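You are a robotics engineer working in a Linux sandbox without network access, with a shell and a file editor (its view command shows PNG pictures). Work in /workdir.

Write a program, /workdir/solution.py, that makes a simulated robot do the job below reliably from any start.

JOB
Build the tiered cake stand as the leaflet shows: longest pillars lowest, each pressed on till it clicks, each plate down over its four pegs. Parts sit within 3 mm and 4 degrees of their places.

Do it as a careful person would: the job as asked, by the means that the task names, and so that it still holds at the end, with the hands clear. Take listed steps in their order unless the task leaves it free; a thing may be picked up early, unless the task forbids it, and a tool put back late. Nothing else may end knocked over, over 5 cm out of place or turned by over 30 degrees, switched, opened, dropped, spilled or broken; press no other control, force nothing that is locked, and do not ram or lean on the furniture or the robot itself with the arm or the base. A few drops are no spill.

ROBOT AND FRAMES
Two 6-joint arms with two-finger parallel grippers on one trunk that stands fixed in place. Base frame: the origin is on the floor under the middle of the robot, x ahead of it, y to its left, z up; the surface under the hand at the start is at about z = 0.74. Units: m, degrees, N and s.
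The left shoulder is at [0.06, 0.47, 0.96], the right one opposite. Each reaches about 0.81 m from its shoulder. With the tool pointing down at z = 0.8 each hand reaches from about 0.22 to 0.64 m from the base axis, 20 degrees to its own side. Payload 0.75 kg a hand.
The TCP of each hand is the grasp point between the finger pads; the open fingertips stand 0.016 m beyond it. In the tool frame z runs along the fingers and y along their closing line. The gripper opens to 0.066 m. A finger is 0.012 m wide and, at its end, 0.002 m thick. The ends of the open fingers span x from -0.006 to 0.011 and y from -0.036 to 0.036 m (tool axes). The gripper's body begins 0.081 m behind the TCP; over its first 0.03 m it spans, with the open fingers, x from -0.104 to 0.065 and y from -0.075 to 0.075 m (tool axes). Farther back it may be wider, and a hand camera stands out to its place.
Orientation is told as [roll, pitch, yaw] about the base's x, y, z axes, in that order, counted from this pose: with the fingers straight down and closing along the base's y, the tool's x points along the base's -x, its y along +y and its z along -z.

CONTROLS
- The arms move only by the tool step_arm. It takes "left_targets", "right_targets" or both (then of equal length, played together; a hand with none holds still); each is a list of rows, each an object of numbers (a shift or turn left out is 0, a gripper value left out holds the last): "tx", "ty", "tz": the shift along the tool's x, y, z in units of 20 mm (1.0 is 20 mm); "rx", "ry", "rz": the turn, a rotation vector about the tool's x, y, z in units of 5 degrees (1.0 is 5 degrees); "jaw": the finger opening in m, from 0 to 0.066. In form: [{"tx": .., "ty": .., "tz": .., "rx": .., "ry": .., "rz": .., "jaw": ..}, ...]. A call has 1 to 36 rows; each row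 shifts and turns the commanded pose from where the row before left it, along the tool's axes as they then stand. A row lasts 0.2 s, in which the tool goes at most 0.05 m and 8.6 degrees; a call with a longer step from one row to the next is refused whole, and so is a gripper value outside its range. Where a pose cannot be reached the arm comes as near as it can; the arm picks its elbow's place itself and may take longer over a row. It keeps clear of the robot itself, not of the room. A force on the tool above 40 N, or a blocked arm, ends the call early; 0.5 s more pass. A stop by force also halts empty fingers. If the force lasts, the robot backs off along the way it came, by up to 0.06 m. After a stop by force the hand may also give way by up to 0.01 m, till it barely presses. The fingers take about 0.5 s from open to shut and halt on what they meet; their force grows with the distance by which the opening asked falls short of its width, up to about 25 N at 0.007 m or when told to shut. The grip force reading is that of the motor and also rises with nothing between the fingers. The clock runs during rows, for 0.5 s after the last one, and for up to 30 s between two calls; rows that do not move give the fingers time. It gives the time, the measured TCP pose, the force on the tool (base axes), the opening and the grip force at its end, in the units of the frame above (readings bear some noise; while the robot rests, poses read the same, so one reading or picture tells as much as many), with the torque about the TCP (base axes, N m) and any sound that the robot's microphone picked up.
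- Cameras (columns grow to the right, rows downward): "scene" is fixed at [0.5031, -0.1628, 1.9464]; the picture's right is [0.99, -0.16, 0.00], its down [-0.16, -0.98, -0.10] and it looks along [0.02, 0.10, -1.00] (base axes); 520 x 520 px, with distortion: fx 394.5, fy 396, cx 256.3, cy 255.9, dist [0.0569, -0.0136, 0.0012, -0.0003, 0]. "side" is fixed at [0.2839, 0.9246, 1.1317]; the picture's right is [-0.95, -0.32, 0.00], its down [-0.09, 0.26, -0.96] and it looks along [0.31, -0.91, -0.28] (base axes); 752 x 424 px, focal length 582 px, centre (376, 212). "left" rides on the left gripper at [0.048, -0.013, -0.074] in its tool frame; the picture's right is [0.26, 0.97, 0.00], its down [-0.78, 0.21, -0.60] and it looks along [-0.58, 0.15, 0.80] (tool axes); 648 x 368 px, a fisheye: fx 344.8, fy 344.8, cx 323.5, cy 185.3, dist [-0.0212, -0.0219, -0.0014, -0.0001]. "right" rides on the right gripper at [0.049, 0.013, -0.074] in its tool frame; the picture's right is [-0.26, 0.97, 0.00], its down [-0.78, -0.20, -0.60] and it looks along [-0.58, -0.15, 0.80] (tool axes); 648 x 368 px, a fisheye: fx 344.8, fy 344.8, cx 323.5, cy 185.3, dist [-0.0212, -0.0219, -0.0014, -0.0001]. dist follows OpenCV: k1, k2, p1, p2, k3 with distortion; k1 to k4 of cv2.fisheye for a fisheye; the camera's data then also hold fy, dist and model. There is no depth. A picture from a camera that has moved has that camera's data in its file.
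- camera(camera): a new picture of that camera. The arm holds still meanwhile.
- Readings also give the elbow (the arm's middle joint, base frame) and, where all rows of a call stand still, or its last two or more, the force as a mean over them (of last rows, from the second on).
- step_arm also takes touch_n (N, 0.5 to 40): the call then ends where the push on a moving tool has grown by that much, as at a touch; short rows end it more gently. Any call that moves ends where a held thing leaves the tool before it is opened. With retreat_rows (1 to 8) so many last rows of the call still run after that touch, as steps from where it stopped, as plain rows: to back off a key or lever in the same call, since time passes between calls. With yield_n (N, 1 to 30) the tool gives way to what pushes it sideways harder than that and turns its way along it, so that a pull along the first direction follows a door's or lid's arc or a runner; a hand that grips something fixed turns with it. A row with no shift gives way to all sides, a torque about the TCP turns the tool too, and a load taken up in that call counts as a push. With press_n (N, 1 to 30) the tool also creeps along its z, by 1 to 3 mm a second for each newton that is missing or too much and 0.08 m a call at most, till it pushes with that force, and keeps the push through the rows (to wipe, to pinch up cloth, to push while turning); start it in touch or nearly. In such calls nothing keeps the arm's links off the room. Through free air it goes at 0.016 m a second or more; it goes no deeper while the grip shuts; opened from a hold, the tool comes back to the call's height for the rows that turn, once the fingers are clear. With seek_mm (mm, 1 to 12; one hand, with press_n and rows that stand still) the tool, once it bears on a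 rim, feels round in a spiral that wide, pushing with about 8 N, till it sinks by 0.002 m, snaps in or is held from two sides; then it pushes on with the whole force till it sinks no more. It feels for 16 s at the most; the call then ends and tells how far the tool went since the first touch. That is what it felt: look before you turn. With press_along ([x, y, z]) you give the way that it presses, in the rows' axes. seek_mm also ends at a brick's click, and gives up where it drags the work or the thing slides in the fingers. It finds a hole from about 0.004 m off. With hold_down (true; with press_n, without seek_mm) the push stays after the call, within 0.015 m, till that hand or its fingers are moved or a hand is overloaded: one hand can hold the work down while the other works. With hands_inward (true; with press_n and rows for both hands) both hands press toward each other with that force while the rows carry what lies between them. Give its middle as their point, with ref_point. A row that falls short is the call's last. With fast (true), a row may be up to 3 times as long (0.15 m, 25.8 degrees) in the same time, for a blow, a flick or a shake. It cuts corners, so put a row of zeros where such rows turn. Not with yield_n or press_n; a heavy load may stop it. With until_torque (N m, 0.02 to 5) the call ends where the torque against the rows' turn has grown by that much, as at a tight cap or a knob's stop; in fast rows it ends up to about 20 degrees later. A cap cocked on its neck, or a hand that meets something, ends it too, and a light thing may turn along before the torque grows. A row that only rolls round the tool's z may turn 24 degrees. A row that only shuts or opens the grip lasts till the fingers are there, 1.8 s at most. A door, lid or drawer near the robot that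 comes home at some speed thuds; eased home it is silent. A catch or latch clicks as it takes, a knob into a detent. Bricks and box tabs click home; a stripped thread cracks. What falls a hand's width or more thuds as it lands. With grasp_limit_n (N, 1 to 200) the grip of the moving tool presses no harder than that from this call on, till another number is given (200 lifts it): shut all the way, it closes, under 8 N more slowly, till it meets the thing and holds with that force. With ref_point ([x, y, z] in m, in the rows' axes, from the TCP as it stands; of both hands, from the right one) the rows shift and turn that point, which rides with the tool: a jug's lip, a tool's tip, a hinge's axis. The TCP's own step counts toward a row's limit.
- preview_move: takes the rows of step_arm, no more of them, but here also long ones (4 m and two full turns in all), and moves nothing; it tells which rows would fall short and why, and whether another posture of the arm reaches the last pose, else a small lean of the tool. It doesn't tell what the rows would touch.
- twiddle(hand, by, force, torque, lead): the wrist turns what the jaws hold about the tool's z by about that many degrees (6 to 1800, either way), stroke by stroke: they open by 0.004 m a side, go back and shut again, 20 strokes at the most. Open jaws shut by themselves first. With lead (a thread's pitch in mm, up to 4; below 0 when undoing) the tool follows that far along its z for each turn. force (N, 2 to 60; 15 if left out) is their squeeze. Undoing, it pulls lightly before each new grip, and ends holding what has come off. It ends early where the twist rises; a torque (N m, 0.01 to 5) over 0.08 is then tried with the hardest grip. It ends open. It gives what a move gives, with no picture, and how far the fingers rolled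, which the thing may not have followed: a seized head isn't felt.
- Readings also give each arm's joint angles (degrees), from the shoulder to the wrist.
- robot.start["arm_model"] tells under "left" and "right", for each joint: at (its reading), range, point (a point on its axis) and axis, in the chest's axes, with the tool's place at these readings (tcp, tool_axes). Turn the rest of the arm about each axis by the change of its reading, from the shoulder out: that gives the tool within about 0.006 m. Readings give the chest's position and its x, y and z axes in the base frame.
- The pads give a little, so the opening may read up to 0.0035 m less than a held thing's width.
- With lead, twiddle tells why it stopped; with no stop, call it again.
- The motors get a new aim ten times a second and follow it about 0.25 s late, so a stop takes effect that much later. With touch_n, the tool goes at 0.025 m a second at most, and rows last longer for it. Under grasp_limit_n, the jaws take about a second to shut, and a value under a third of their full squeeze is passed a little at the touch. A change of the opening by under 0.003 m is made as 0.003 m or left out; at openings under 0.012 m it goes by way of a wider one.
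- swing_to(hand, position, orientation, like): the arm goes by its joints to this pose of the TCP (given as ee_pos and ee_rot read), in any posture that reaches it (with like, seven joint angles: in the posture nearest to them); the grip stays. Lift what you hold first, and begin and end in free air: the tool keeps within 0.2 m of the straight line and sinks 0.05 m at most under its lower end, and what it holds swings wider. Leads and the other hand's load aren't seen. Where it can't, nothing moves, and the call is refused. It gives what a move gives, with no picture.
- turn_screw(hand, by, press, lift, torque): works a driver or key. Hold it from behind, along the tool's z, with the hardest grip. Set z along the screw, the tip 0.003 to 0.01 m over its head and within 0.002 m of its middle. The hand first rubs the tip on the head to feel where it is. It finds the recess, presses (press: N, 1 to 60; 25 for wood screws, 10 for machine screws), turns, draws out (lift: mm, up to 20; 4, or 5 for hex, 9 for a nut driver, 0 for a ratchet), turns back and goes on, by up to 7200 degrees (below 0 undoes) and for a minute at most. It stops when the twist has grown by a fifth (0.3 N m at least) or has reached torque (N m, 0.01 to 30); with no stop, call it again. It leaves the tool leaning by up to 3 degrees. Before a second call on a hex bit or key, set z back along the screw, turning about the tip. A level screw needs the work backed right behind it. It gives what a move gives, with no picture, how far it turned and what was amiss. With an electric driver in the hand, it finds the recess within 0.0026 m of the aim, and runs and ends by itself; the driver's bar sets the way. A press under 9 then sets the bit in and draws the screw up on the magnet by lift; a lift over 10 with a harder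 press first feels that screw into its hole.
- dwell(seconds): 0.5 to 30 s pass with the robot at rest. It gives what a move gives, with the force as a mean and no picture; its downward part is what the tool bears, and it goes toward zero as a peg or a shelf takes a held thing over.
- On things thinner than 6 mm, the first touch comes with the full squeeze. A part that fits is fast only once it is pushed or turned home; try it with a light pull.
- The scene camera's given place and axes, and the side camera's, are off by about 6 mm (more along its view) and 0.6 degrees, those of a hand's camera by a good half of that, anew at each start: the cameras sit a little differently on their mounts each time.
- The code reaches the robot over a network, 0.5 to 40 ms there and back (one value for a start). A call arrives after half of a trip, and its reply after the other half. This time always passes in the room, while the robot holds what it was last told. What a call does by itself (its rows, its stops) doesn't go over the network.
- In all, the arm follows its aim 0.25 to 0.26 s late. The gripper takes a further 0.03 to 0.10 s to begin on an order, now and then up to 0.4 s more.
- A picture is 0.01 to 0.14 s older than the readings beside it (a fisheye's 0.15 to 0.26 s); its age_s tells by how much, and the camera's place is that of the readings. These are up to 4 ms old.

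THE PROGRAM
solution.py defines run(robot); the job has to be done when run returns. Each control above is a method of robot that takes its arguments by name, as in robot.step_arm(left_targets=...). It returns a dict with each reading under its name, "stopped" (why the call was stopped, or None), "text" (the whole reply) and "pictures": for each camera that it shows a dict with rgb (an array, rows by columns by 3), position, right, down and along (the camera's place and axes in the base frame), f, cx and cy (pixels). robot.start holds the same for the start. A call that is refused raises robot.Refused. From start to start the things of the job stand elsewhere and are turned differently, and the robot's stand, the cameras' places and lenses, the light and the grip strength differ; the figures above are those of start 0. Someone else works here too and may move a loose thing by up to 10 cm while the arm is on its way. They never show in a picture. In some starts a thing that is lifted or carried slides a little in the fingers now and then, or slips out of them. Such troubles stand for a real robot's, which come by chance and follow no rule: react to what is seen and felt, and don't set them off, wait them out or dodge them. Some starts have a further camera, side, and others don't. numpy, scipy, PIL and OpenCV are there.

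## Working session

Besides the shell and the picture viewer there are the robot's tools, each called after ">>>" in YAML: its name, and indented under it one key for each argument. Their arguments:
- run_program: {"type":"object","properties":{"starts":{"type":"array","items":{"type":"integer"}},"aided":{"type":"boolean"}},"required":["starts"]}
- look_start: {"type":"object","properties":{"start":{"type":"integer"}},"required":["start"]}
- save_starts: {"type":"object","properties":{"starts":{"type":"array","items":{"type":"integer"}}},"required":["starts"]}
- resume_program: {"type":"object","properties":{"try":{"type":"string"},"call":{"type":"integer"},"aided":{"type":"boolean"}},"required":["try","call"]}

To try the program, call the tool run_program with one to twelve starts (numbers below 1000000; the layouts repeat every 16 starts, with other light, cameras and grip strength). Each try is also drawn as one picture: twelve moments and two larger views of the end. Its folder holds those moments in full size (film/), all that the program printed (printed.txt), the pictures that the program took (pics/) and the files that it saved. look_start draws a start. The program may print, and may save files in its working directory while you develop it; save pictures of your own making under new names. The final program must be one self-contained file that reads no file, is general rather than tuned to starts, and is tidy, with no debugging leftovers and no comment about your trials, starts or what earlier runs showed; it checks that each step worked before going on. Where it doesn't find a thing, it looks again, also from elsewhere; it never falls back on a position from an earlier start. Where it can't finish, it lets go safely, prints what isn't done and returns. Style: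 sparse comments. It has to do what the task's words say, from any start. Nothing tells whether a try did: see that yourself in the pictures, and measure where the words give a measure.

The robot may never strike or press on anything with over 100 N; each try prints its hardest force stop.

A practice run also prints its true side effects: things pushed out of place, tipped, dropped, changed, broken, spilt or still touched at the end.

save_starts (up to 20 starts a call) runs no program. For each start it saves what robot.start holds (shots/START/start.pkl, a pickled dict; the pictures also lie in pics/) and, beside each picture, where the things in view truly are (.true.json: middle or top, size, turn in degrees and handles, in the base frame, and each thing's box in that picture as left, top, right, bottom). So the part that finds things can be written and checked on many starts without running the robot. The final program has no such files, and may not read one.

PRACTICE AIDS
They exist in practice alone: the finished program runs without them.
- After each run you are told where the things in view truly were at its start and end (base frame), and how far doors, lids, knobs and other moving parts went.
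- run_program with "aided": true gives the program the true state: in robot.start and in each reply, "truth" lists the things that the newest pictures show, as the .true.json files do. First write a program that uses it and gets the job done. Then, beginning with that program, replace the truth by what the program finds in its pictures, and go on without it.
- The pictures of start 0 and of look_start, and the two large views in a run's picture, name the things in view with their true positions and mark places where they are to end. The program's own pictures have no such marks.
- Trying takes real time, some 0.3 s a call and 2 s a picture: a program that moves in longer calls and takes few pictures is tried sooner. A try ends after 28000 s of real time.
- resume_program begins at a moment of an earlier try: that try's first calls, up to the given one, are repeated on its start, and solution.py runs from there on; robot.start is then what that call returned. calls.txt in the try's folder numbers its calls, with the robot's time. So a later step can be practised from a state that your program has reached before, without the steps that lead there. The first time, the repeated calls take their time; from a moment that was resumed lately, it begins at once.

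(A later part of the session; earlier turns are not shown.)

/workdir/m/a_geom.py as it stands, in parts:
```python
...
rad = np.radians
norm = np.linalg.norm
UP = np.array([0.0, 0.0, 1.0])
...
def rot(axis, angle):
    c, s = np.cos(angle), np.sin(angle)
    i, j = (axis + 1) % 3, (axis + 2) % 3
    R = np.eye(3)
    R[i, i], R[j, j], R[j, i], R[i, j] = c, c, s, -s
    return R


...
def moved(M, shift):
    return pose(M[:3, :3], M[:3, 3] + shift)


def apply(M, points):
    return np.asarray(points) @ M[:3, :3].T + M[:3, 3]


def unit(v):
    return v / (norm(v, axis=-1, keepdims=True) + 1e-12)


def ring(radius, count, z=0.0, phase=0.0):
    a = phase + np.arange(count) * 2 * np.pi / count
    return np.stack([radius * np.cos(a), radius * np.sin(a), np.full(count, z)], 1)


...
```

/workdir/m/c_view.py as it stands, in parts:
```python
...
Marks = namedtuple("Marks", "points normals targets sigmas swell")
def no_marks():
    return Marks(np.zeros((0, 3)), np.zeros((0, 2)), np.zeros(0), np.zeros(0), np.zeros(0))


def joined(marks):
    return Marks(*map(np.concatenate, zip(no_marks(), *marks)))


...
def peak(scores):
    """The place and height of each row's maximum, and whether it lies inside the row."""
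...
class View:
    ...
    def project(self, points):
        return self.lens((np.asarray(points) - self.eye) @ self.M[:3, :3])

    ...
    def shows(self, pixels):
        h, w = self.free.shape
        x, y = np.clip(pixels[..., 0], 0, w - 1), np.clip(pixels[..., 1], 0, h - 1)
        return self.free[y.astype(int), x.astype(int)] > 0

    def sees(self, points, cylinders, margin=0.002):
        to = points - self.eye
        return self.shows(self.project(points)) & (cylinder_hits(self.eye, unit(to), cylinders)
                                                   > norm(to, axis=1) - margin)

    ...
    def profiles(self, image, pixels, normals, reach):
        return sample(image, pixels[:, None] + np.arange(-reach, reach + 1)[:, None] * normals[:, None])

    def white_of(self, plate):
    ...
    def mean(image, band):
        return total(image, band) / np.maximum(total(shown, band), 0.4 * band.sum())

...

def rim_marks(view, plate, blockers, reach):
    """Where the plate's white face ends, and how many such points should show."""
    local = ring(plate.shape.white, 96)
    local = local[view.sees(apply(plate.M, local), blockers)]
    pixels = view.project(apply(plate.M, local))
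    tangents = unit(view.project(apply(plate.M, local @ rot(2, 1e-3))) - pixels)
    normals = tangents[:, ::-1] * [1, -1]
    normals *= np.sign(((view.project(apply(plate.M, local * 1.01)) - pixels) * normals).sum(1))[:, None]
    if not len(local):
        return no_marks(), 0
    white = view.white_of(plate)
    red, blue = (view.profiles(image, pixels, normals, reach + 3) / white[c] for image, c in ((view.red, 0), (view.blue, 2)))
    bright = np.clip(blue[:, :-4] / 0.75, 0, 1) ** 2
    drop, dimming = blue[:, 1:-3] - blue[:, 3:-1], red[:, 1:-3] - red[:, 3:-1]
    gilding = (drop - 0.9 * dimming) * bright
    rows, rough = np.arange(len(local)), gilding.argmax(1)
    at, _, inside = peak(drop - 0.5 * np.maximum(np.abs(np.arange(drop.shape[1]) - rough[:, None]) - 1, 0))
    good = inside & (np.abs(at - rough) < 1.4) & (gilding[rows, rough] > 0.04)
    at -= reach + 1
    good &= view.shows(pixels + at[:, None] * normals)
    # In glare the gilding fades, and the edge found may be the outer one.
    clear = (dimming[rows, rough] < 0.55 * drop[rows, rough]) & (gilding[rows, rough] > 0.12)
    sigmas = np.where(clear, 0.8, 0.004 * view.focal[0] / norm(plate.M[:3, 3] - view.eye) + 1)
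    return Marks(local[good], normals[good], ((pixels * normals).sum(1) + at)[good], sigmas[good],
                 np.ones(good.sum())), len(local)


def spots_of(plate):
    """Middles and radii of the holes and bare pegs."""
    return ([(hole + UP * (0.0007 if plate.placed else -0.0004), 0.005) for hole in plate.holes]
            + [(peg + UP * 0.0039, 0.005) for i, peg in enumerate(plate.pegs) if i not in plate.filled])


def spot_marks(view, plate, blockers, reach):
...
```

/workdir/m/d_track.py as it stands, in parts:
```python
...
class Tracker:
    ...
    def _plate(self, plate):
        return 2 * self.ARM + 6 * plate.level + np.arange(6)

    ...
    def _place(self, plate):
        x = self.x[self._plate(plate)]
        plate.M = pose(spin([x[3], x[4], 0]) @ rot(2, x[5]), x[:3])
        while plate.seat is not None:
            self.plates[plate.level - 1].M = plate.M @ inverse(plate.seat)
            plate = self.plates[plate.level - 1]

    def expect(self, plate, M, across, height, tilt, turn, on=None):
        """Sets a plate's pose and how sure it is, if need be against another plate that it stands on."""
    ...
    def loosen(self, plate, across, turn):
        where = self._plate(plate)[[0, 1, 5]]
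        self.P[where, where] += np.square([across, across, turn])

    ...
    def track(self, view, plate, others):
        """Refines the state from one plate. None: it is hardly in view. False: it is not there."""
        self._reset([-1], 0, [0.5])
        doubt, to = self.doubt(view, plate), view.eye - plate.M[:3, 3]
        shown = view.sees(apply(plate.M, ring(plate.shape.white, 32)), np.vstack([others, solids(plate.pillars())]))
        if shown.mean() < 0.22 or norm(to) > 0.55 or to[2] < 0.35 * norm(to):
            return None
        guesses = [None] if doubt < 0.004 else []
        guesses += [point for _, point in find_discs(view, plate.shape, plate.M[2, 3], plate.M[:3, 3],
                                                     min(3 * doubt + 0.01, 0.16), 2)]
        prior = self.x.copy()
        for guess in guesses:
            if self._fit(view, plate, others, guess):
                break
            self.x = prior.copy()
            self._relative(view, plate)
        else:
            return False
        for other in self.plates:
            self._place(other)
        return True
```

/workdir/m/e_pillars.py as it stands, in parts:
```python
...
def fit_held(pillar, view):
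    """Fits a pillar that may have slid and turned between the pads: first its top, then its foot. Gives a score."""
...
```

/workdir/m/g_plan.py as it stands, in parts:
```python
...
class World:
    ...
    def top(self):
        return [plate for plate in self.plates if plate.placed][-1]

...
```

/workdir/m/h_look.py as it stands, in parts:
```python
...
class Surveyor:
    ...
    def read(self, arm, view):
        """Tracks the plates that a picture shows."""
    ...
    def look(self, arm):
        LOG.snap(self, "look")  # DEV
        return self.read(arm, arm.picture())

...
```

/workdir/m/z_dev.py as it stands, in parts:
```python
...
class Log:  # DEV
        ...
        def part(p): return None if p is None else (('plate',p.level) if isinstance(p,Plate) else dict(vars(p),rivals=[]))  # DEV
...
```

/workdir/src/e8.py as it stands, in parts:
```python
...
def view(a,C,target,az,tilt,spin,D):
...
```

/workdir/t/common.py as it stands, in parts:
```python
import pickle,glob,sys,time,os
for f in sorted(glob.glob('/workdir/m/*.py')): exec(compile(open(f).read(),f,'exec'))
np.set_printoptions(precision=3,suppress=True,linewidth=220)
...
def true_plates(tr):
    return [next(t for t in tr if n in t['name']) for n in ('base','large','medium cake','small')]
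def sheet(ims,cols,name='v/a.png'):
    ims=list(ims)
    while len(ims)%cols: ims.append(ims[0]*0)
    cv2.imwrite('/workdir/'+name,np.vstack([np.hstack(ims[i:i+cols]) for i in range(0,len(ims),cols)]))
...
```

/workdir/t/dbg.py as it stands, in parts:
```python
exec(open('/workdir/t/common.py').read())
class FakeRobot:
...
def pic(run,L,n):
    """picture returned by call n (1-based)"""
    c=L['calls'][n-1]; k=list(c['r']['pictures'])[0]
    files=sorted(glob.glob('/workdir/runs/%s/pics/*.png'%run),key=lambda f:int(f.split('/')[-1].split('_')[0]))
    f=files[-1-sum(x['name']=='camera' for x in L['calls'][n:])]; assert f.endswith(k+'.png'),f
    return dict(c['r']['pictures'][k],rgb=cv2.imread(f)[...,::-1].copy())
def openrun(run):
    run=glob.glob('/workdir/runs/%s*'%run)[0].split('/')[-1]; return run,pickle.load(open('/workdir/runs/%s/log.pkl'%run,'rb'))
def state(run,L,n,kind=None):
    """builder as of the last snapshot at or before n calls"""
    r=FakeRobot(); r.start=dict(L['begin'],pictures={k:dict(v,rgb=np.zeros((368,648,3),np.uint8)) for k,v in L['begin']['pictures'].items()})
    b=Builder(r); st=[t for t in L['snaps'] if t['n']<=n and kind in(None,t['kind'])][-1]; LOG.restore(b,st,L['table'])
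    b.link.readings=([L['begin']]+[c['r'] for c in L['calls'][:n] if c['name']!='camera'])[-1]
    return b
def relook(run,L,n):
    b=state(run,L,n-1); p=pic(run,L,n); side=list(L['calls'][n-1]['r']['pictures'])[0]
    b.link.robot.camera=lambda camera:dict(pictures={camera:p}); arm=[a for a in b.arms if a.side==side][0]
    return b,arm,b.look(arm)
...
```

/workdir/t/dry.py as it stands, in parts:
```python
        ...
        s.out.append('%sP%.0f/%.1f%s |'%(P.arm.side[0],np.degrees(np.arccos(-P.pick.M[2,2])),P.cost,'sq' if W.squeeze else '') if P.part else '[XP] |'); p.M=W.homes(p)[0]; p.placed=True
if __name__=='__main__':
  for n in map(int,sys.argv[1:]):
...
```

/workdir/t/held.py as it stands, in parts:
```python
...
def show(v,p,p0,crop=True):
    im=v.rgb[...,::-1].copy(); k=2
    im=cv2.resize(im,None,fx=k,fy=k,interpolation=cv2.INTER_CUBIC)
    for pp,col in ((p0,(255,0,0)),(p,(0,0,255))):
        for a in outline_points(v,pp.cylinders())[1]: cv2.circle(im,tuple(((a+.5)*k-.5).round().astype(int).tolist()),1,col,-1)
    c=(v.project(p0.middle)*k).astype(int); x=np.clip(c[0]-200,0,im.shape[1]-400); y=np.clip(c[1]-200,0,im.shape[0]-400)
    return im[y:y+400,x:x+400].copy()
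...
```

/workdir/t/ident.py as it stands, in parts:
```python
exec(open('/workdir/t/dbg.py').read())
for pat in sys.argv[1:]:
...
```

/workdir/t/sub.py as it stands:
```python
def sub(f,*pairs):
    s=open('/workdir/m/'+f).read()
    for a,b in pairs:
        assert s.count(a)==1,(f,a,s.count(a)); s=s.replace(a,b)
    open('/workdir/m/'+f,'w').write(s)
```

View /workdir/v/a.png

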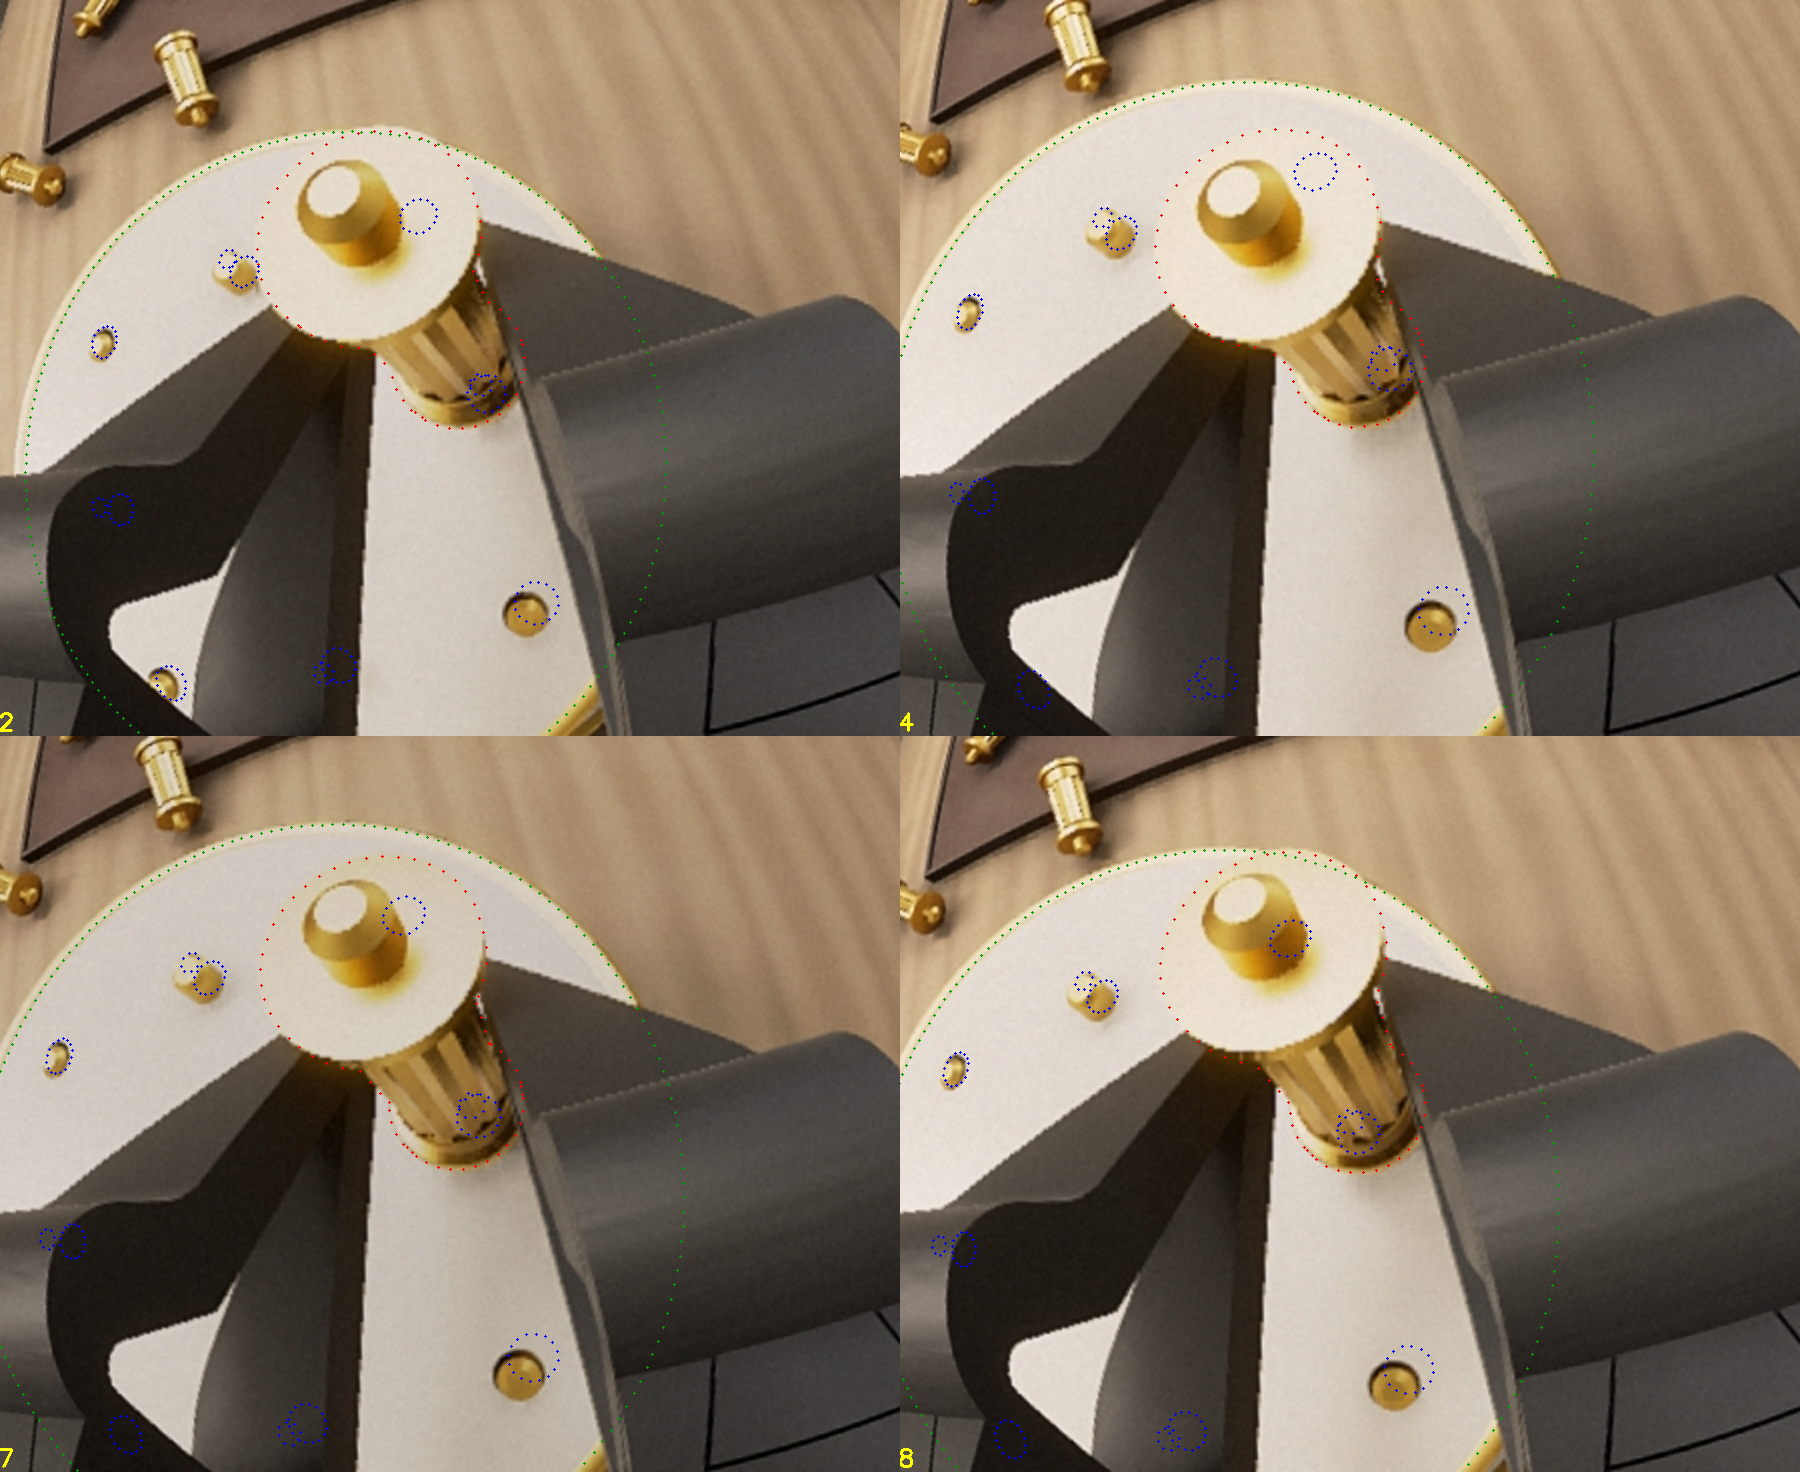

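```bash
cd /workdir && cat > t/rim.py <<'E'
exec(open('/workdir/t/dbg.py').read())
import random
out=[]
for pat in sys.argv[1:]:
  for d in sorted(glob.glob('/workdir/runs/%s*'%pat)):
    run,L=openrun(d.split('/')[-1]); ns=[t['n']+1 for t in L['snaps'] if t['kind']=='look' and t['n']>34 and t['n']>=L['first']]
    for n in ns[::3]:
        try: b,arm,v=relook(run,L,n)
        except Exception as e: continue
        for p,ok in v.shown.items():
            if ok:
                rim=v.marks[p.level][0]; u=(rim.sigmas>0.81).mean()
                P=np.array([apply(p.M,ring(p.shape.white+dr,400)) for dr in np.arange(-0.008,0.012,0.0004)]); px=v.project(P).astype(np.float32)
                im=cv2.remap(v.rgb[...,::-1].copy(),px[...,0],px[...,1],cv2.INTER_CUBIC); im[~v.shows(px)]=(90,40,40)
                im[20,::8]=(0,0,255); im[30:31,::8]=(255,0,0); cv2.putText(im,'%s:%d p%d %.2f'%(run[-2:],n,p.level,u),(2,10),0,0.35,(0,200,0),1)
                out.append((u*len(rim.sigmas),run,im))
print(len(out),np.percentile([o[0] for o in out],[10,50,75,90,100]))
out.sort(key=lambda o:-o[0]); sel=[]
for run in sorted({o[1] for o in out}): sel+=[o[2] for o in out if o[1]==run][:6]
sheet([cv2.resize(i,None,fx=2,fy=1.5) for i in sel],2)
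E
time python3 t/rim.py 019_start19 020_start32 020_start33 021
```

```text
147 [ 0.   1.  12.  27.4 82. ]
real	0m17.103s
user	0m16.666s
sys	0m0.494s
```

View /workdir/v/a.png

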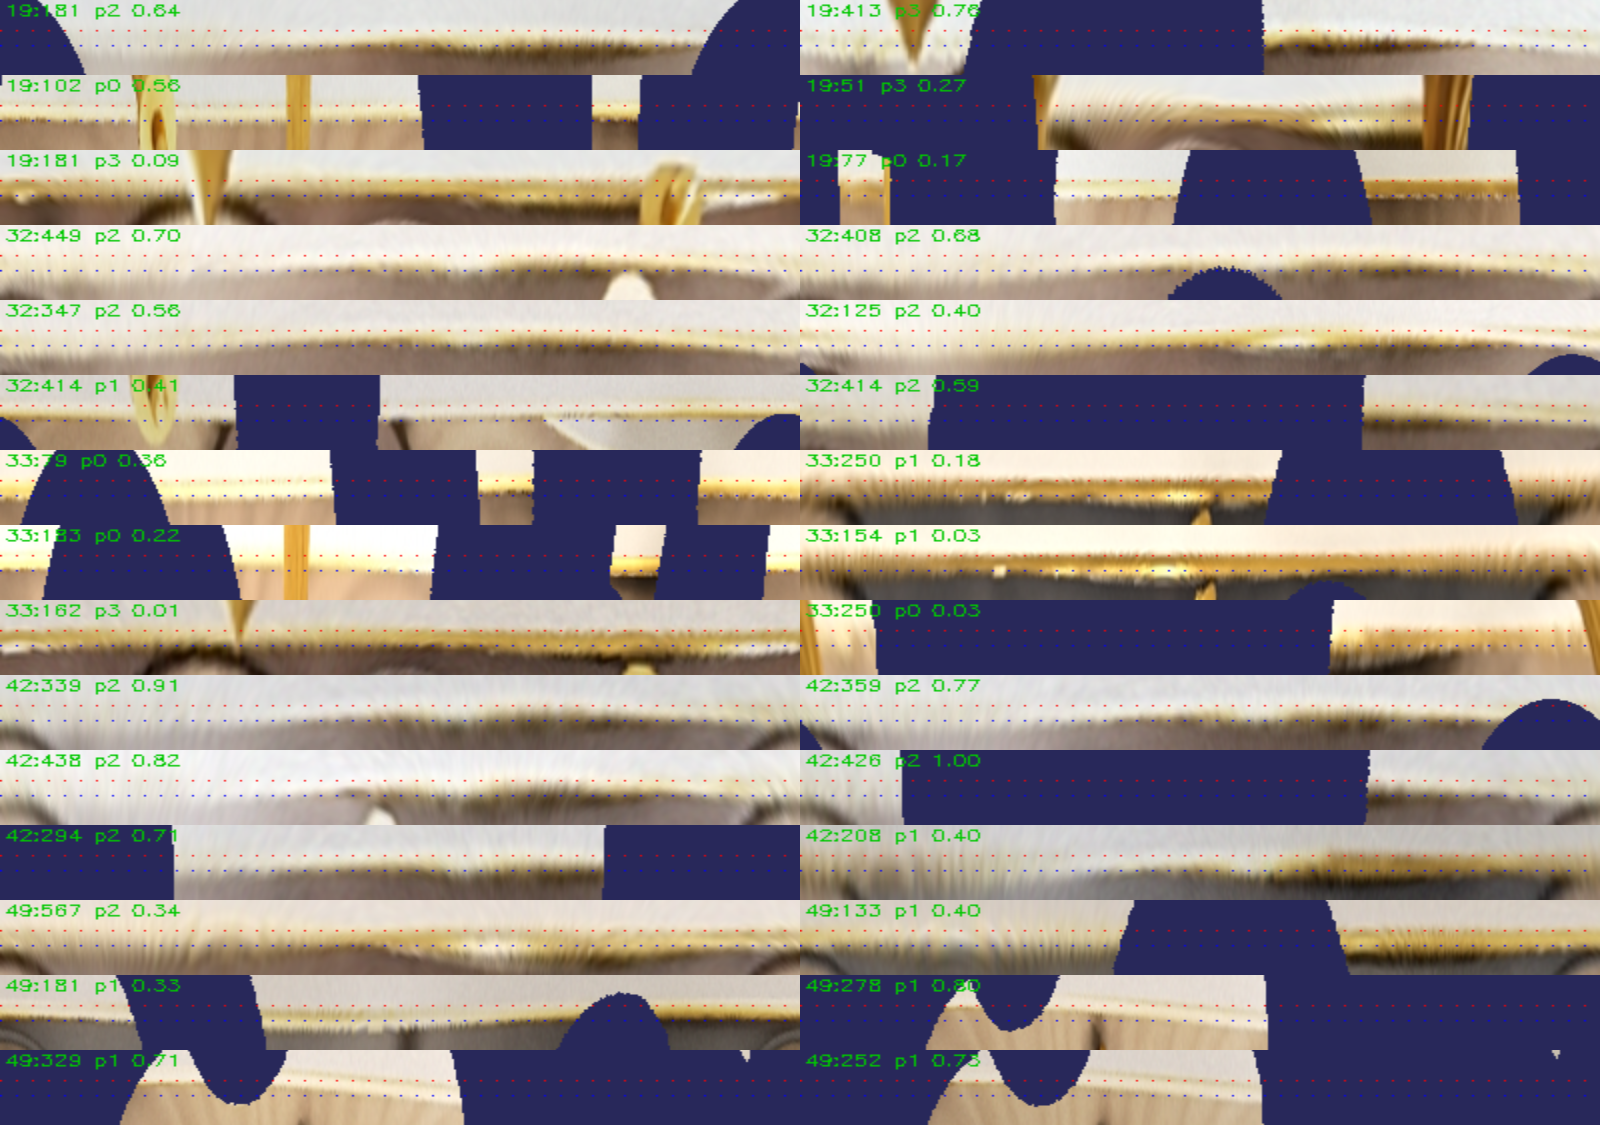

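```bash
cd /workdir && python3 - <<'E'
exec(open('t/sub.py').read())
s=open('m/c_view.py').read(); a=s.index('def rim_marks'); b=s.index('def spots_of')
s=s[:a]+'''def rim_marks(view, plate, blockers, reach):
    """Where the plate's white face ends or, if the gilding glares, its top. Also how many such points should show."""
    shape, white = plate.shape, view.white_of(plate)
    ways = ring(1, 96)
    ways = ways[view.sees(apply(plate.M, ways * shape.white), blockers)]
    if not len(ways):
        return no_marks(), 0
    inner, outer = (view.project(apply(plate.M, ways * radius)) for radius in (shape.white, shape.radius))
    normals = unit(view.project(apply(plate.M, shape.white * ways @ rot(2, 1e-3))) - inner)[:, ::-1] * [1, -1]
    band = ((outer - inner) * normals).sum(1)
    normals, sigmas = normals * np.sign(band)[:, None], 0.8 + 0.6 * np.maximum(4 - np.abs(band), 0)
    marks, rows, taken = [], np.arange(len(ways)), np.zeros(len(ways), bool)
    for radius, pixels in ((shape.white, inner), (shape.radius, outer)):
        red, blue = (view.profiles(image, pixels, normals, reach + 3) / white[c] for image, c in ((view.red, 0), (view.blue, 2)))
        drop, dimming = blue[:, 1:-3] - blue[:, 3:-1], red[:, 1:-3] - red[:, 3:-1]
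        if pixels is inner:
            edge, merit = drop, (drop - 0.9 * dimming) * np.clip(blue[:, :-4] / 0.75, 0, 1) ** 2
            fitting = (dimming < 0.5 * drop) & (merit > 0.12)
        else:
            edge, merit = dimming, dimming * (red[:, :-4] > 0.88) * (blue[:, :-4] > 0.5)
            fitting = (dimming > 0.55 * drop) & (merit > 0.07)
        rough = merit.argmax(1)
        at, _, inside = peak(edge - 0.5 * np.maximum(np.abs(np.arange(edge.shape[1]) - rough[:, None]) - 1, 0))
        good = inside & (np.abs(at - rough) < 1.4) & fitting[rows, rough] & ~taken
        at -= reach + 1
        good &= view.shows(pixels + at[:, None] * normals)
        taken |= good
        marks.append(Marks(ways[good] * radius, normals[good], ((pixels * normals).sum(1) + at)[good], sigmas[good],
                           np.ones(good.sum())))
    return joined(marks), len(ways)


'''+s[b:]
open('m/c_view.py','w').write(s)
sub('d_track.py',('norm(to) > 0.55 or to[2] < 0.35 * norm(to)','norm(to) > 0.5 or to[2] < 0.45 * norm(to)'))
E
python3 t/seat.py 021_start49:252 021_start49:254 021_start49:329 019_start19:207 2>&1 | tail; grep -n "held" runs/019_start19/log.txt | sed -n '11,14p' | cut -c1-80
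```

```text
021_start49:254 plate [ 0.475 -0.05   0.836] -42.8 [([0.472, -0.047, 0.843], -133.0)] pillar [ 0.526 -0.049  0.889] tilt 0.2 [0.524, -0.044, 0.89] 1 86.0 [0.856, 0.925]
021_start49:329 plate [ 0.473 -0.051  0.836] -44.2 [([0.472, -0.047, 0.843], -133.0)] pillar [ 0.529 -0.049  0.913] tilt 1.6 [0.527, -0.044, 0.913] 1 42.0 [0.879, 0.948]
Traceback (most recent call last):
  File "/workdir/t/seat.py", line 4, in <module>
    r,n=a.split(':'); n=int(n); run,L=openrun(r); b,arm,v=held_case(run,L,n); s=fit_held(arm.part,v); top=b.world.top; p=arm.part
                                                          ~~~~~~~~~^^^^^^^^^
  File "<string>", line 3, in held_case
  File "<string>", line 19, in relook
  File "<string>", line 6, in pic
IndexError: list index out of range
182:  held 212 share 0.60 angle 59.2 [(0.4), (0.18)] foot [2.4 2.  0.8]
184:  held 214 share 0.66 angle 59.4 [(-1.6), (0.34)] foot [0.2 0.5 0.1]
189:  held 222 share 0.68 angle 61.9 [(-4.0), (0.42)] foot [-0.9 -0.2 -1.1]
194:  held 235 share 0.65 angle 67.5 [(-6.8), (0.42)] foot [-0.9 -0.2 -2.4]
```

View /workdir/v/a.png

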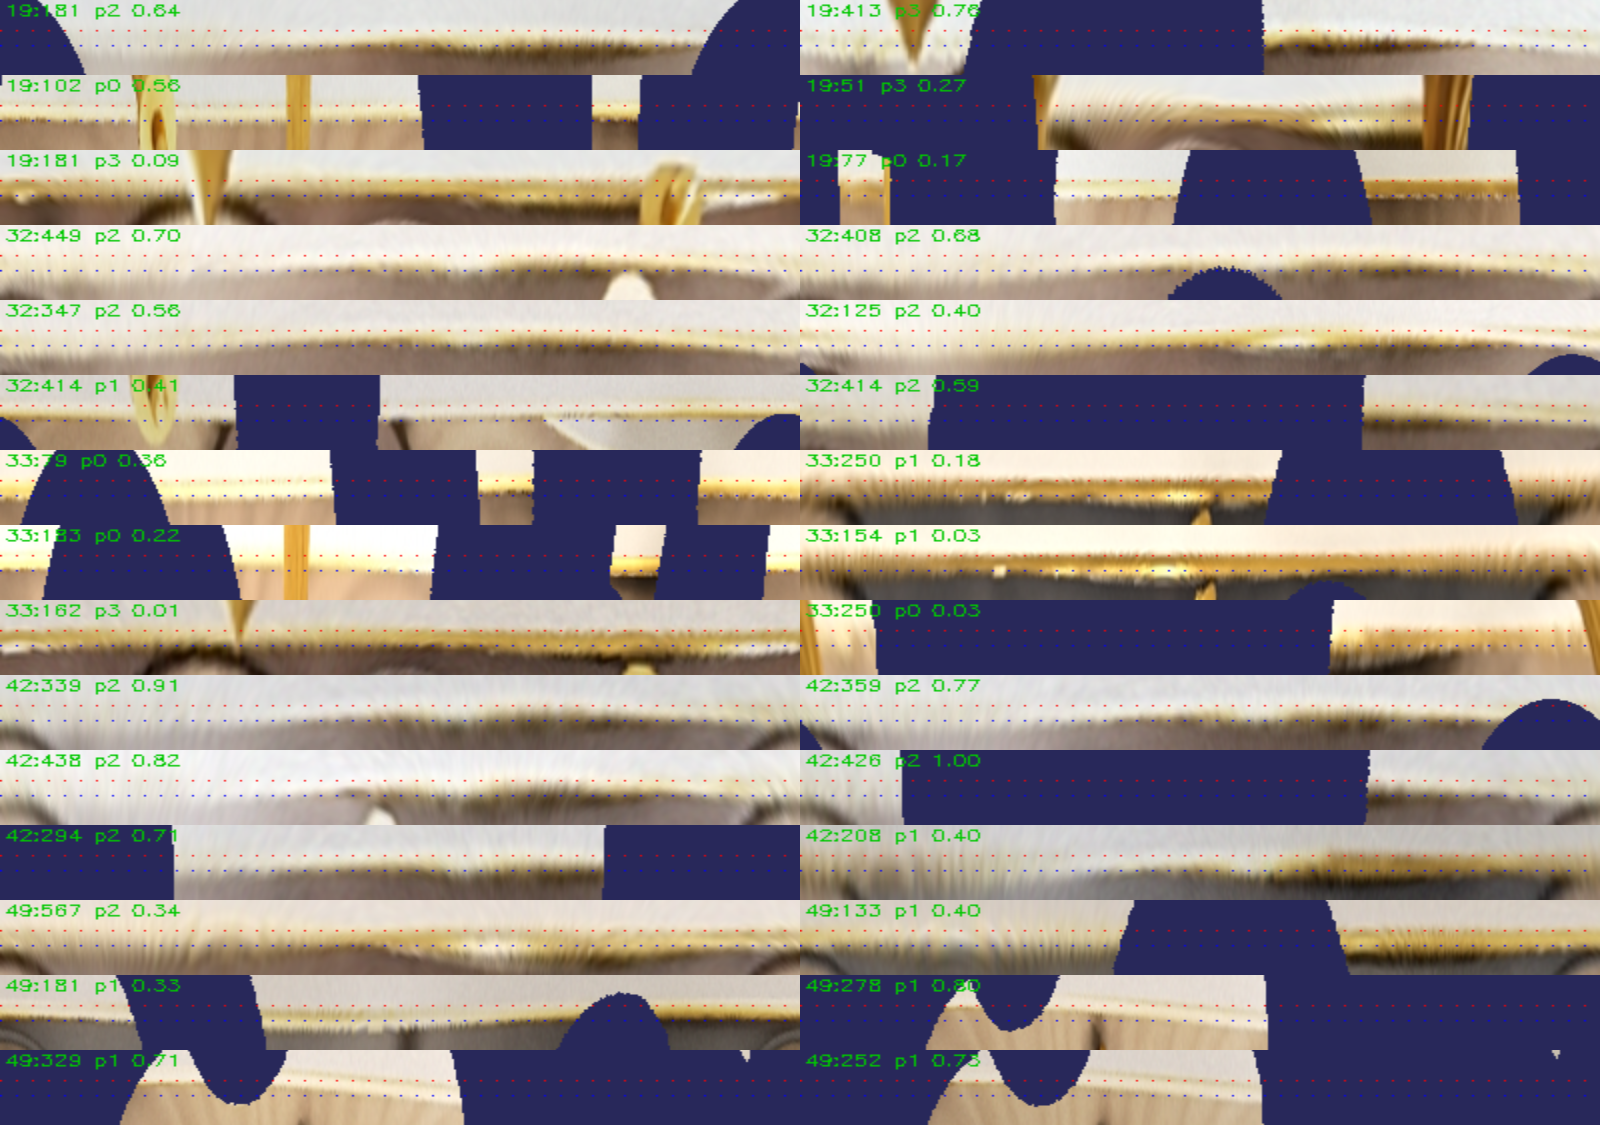

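```bash
cd /workdir && cat > t/replay.py <<'E'
exec(open('/workdir/t/dbg.py').read())
V='-v' in sys.argv; OLD='-o' in sys.argv
def replay(run,L,hook):
    held={int(l.split()[1]) for l in open('/workdir/runs/%s/log.txt'%run) if l.split()[:1]==['held']}
    snaps=[t for t in L['snaps'] if t['kind']=='look']; x=P=prev=None
    for st in snaps:
        n=st['n']+1
        if n>len(L['calls']) or L['calls'][n-1]['name']!='camera': continue
        b=state(run,L,n-1,'look'); K=b.tracker
        if x is not None and not OLD:
            K.x,K.P=x.copy(),P.copy()
            for p,d0 in zip(b.plates,prev['plates']):
                w=K._plate(p); grow=np.diag(st['P'])[w]-np.diag(prev['P'])[w]
                if (grow[2]>1e-6) or p.placed!=d0['placed'] or grow[0]>2e-5:
                    below=b.plates[p.level-1] if p.level and p.M[2,3]>0.8 and (p.placed or grow[0]<2e-5) else None
                    s=np.sqrt(np.diag(st['P'])[w]); M=p.M
                    if below: M=moved(M,(K.x[K._plate(below)]-st['x'][K._plate(below)])[:3]); s=[0.001,0,0.0002,rad(0.1),0,rad(1)] if p.placed else [0.0015,0,0.003,rad(2),0,rad(1.5)]
                    K.expect(p,M,s[0],s[2],s[3],s[5],below)
                elif p is b.world.top and grow[5]>1e-6: K.loosen(p,0.0012,rad(0.8))
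                elif grow[5]>3e-4: K.loosen(p,0.002,rad(2))
            for p in b.plates: K._place(p)
        pc=pic(run,L,n); side=list(L['calls'][n-1]['r']['pictures'])[0]; b.link.robot.camera=lambda camera:dict(pictures={camera:pc}); arm=[a for a in b.arms if a.side==side][0]
        v=b.look(arm); x,P,prev=K.x,K.P,st; hook(b,arm,v,n,n in held)
if __name__=='__main__':
  allE=[]
  for pat in [a for a in sys.argv[1:] if a[0]!='-']:
   for d in sorted(glob.glob('/workdir/runs/%s*'%pat)):
    run,L=openrun(d.split('/')[-1]); E=[]; F=[0,0]
    def hook(b,arm,v,n,held):
        top=b.world.top
        for ok in v.shown.values():
            if ok is not None: F[int(ok)]+=1
        if not held: return
        arm.part.M=arm.carried; s=fit_held(arm.part,v); p=arm.part; T=L['calls'][n-1]['r'].get('truth',[])
        tp=[t for t in T if ('base','large','medium cake')[top.level] in t['name']]; c=apply(p.M,UP*(p.body+0.008)/2)
        if not tp or s<0.25: return
        tq=min((t for t in T if 'pillar' in t['name']),key=lambda t:norm(c-t['centre'])); dy=(np.degrees(np.arctan2(top.M[1,0],top.M[0,0]))-tp[0]['yaw']+45)%90-45
        e=(c-top.M[:3,3]-np.array(tq['centre'])+np.r_[tp[0]['centre'][:2],(0.758,0.837,0.902)[top.level]])*1e3
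        e[:2]-=rad(dy)*np.cross(UP,c-top.M[:3,3])[:2]*1e3; E.append((n,*e,dy))
        if V and norm(e[:2])>2: print(n,e.round(1),'%.1f'%dy,v.shown[top])
    replay(run,L,hook); E=np.array(E); r=norm(E[:,1:3],axis=1); allE.append(E)
    print(run,len(E),'mean',E[:,1:].mean(0).round(1),'sd',E[:,1:].std(0).round(1),'r50/90/max',np.percentile(r,[50,90,100]).round(1),'F/T',F,flush=True)
E
export OMP_NUM_THREADS=1; (python3 t/replay.py 021 020_start32 019_start19 > /tmp/d1 2>&1 & (mv m m_new; cp -r m_new m; sleep 3; sed 's#/workdir/m/#/workdir/m_old/#' t/common.py > t/common_old.py; rm -rf m_new; rm -rf m_old; cp -r m m_old; cp m_020/c_view.py m_020/d_track.py m_old/; sed 's#t/common.py#t/common_old.py#' t/dbg.py > t/dbg_old.py; sed 's#t/dbg.py#t/dbg_old.py#' t/replay.py > t/replay_old.py; python3 t/replay_old.py 021 020_start32 019_start19 > /tmp/d2 2>&1) ; wait); echo new; cat /tmp/d1; echo old; cat /tmp/d2
```

```text
new
021_start42 27 mean [-0.6 -0.  -0.   0.2] sd [0.8 1.  0.6 0.5] r50/90/max [0.8 1.6 5. ] F/T [3, 114]
021_start49 43 mean [-0.8  0.9 -0.1 -0.7] sd [1.2 1.  1.5 0.7] r50/90/max [1.7 2.6 3.8] F/T [8, 100]
020_start32 29 mean [-0.4  1.2 -0.2  0.3] sd [1.  1.  1.  0.6] r50/90/max [1.5 2.7 3.8] F/T [8, 105]
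019_start19 31 mean [-0.3 -0.1  0.   0.2] sd [0.8 0.8 0.6 0.3] r50/90/max [1.  1.7 2.6] F/T [5, 76]
old
021_start42 27 mean [-0.9  0.  -0.3  0.3] sd [1.2 1.3 0.6 0.7] r50/90/max [0.9 2.5 7.7] F/T [6, 123]
021_start49 43 mean [-1.2 -0.8 -0.3  0.1] sd [1.4 1.7 1.4 0.7] r50/90/max [2.3 3.6 4.4] F/T [6, 105]
020_start32 29 mean [-1.1  0.7 -0.5  0.2] sd [1.4 1.5 0.9 1.1] r50/90/max [1.7 3.3 7.1] F/T [11, 109]
019_start19 31 mean [-0.5 -0.4  0.   0.5] sd [1.2 1.  0.8 0.9] r50/90/max [1.  3.1 3.5] F/T [12, 82]
```

```bash
cd /workdir; ls; wc -l m/*; ls t; ls runs 2>/dev/null | tail -5
```

```text
m
m_020
m_old
pics
runs
shots
solution.py
src
start0
t
v
   190 m/a_geom.py
    79 m/b_parts.py
   259 m/c_view.py
   178 m/d_track.py
   235 m/e_pillars.py
   224 m/f_arm.py
   336 m/g_plan.py
    32 m/g_table.py
   232 m/h_look.py
   385 m/i_job.py
    36 m/z_dev.py
  2186 total
build.py
cache
cache.py
cal.py
common.py
common_old.py
dbg.py
dbg_old.py
det.py
det2.py
det3.py
dry.py
dry2.py
dry3.py
exp1.py
exp2.py
fails.py
fing.py
fing2.py
fing3.py
fing4.py
g1.py
geo.py
geo2.py
held.py
held2.py
held3.py
ident.py
lag.py
lag2.py
look.py
map.py
ov.py
plan.py
plan2.py
press.py
prof.py
replay.py
replay_old.py
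res.py
rim.py
seat.py
sh1.py
sh2.py
show.py
sub.py
top.py
trace.py
trays.py
tune.py
020_start32
020_start33
020_start34
021_start42
021_start49
```

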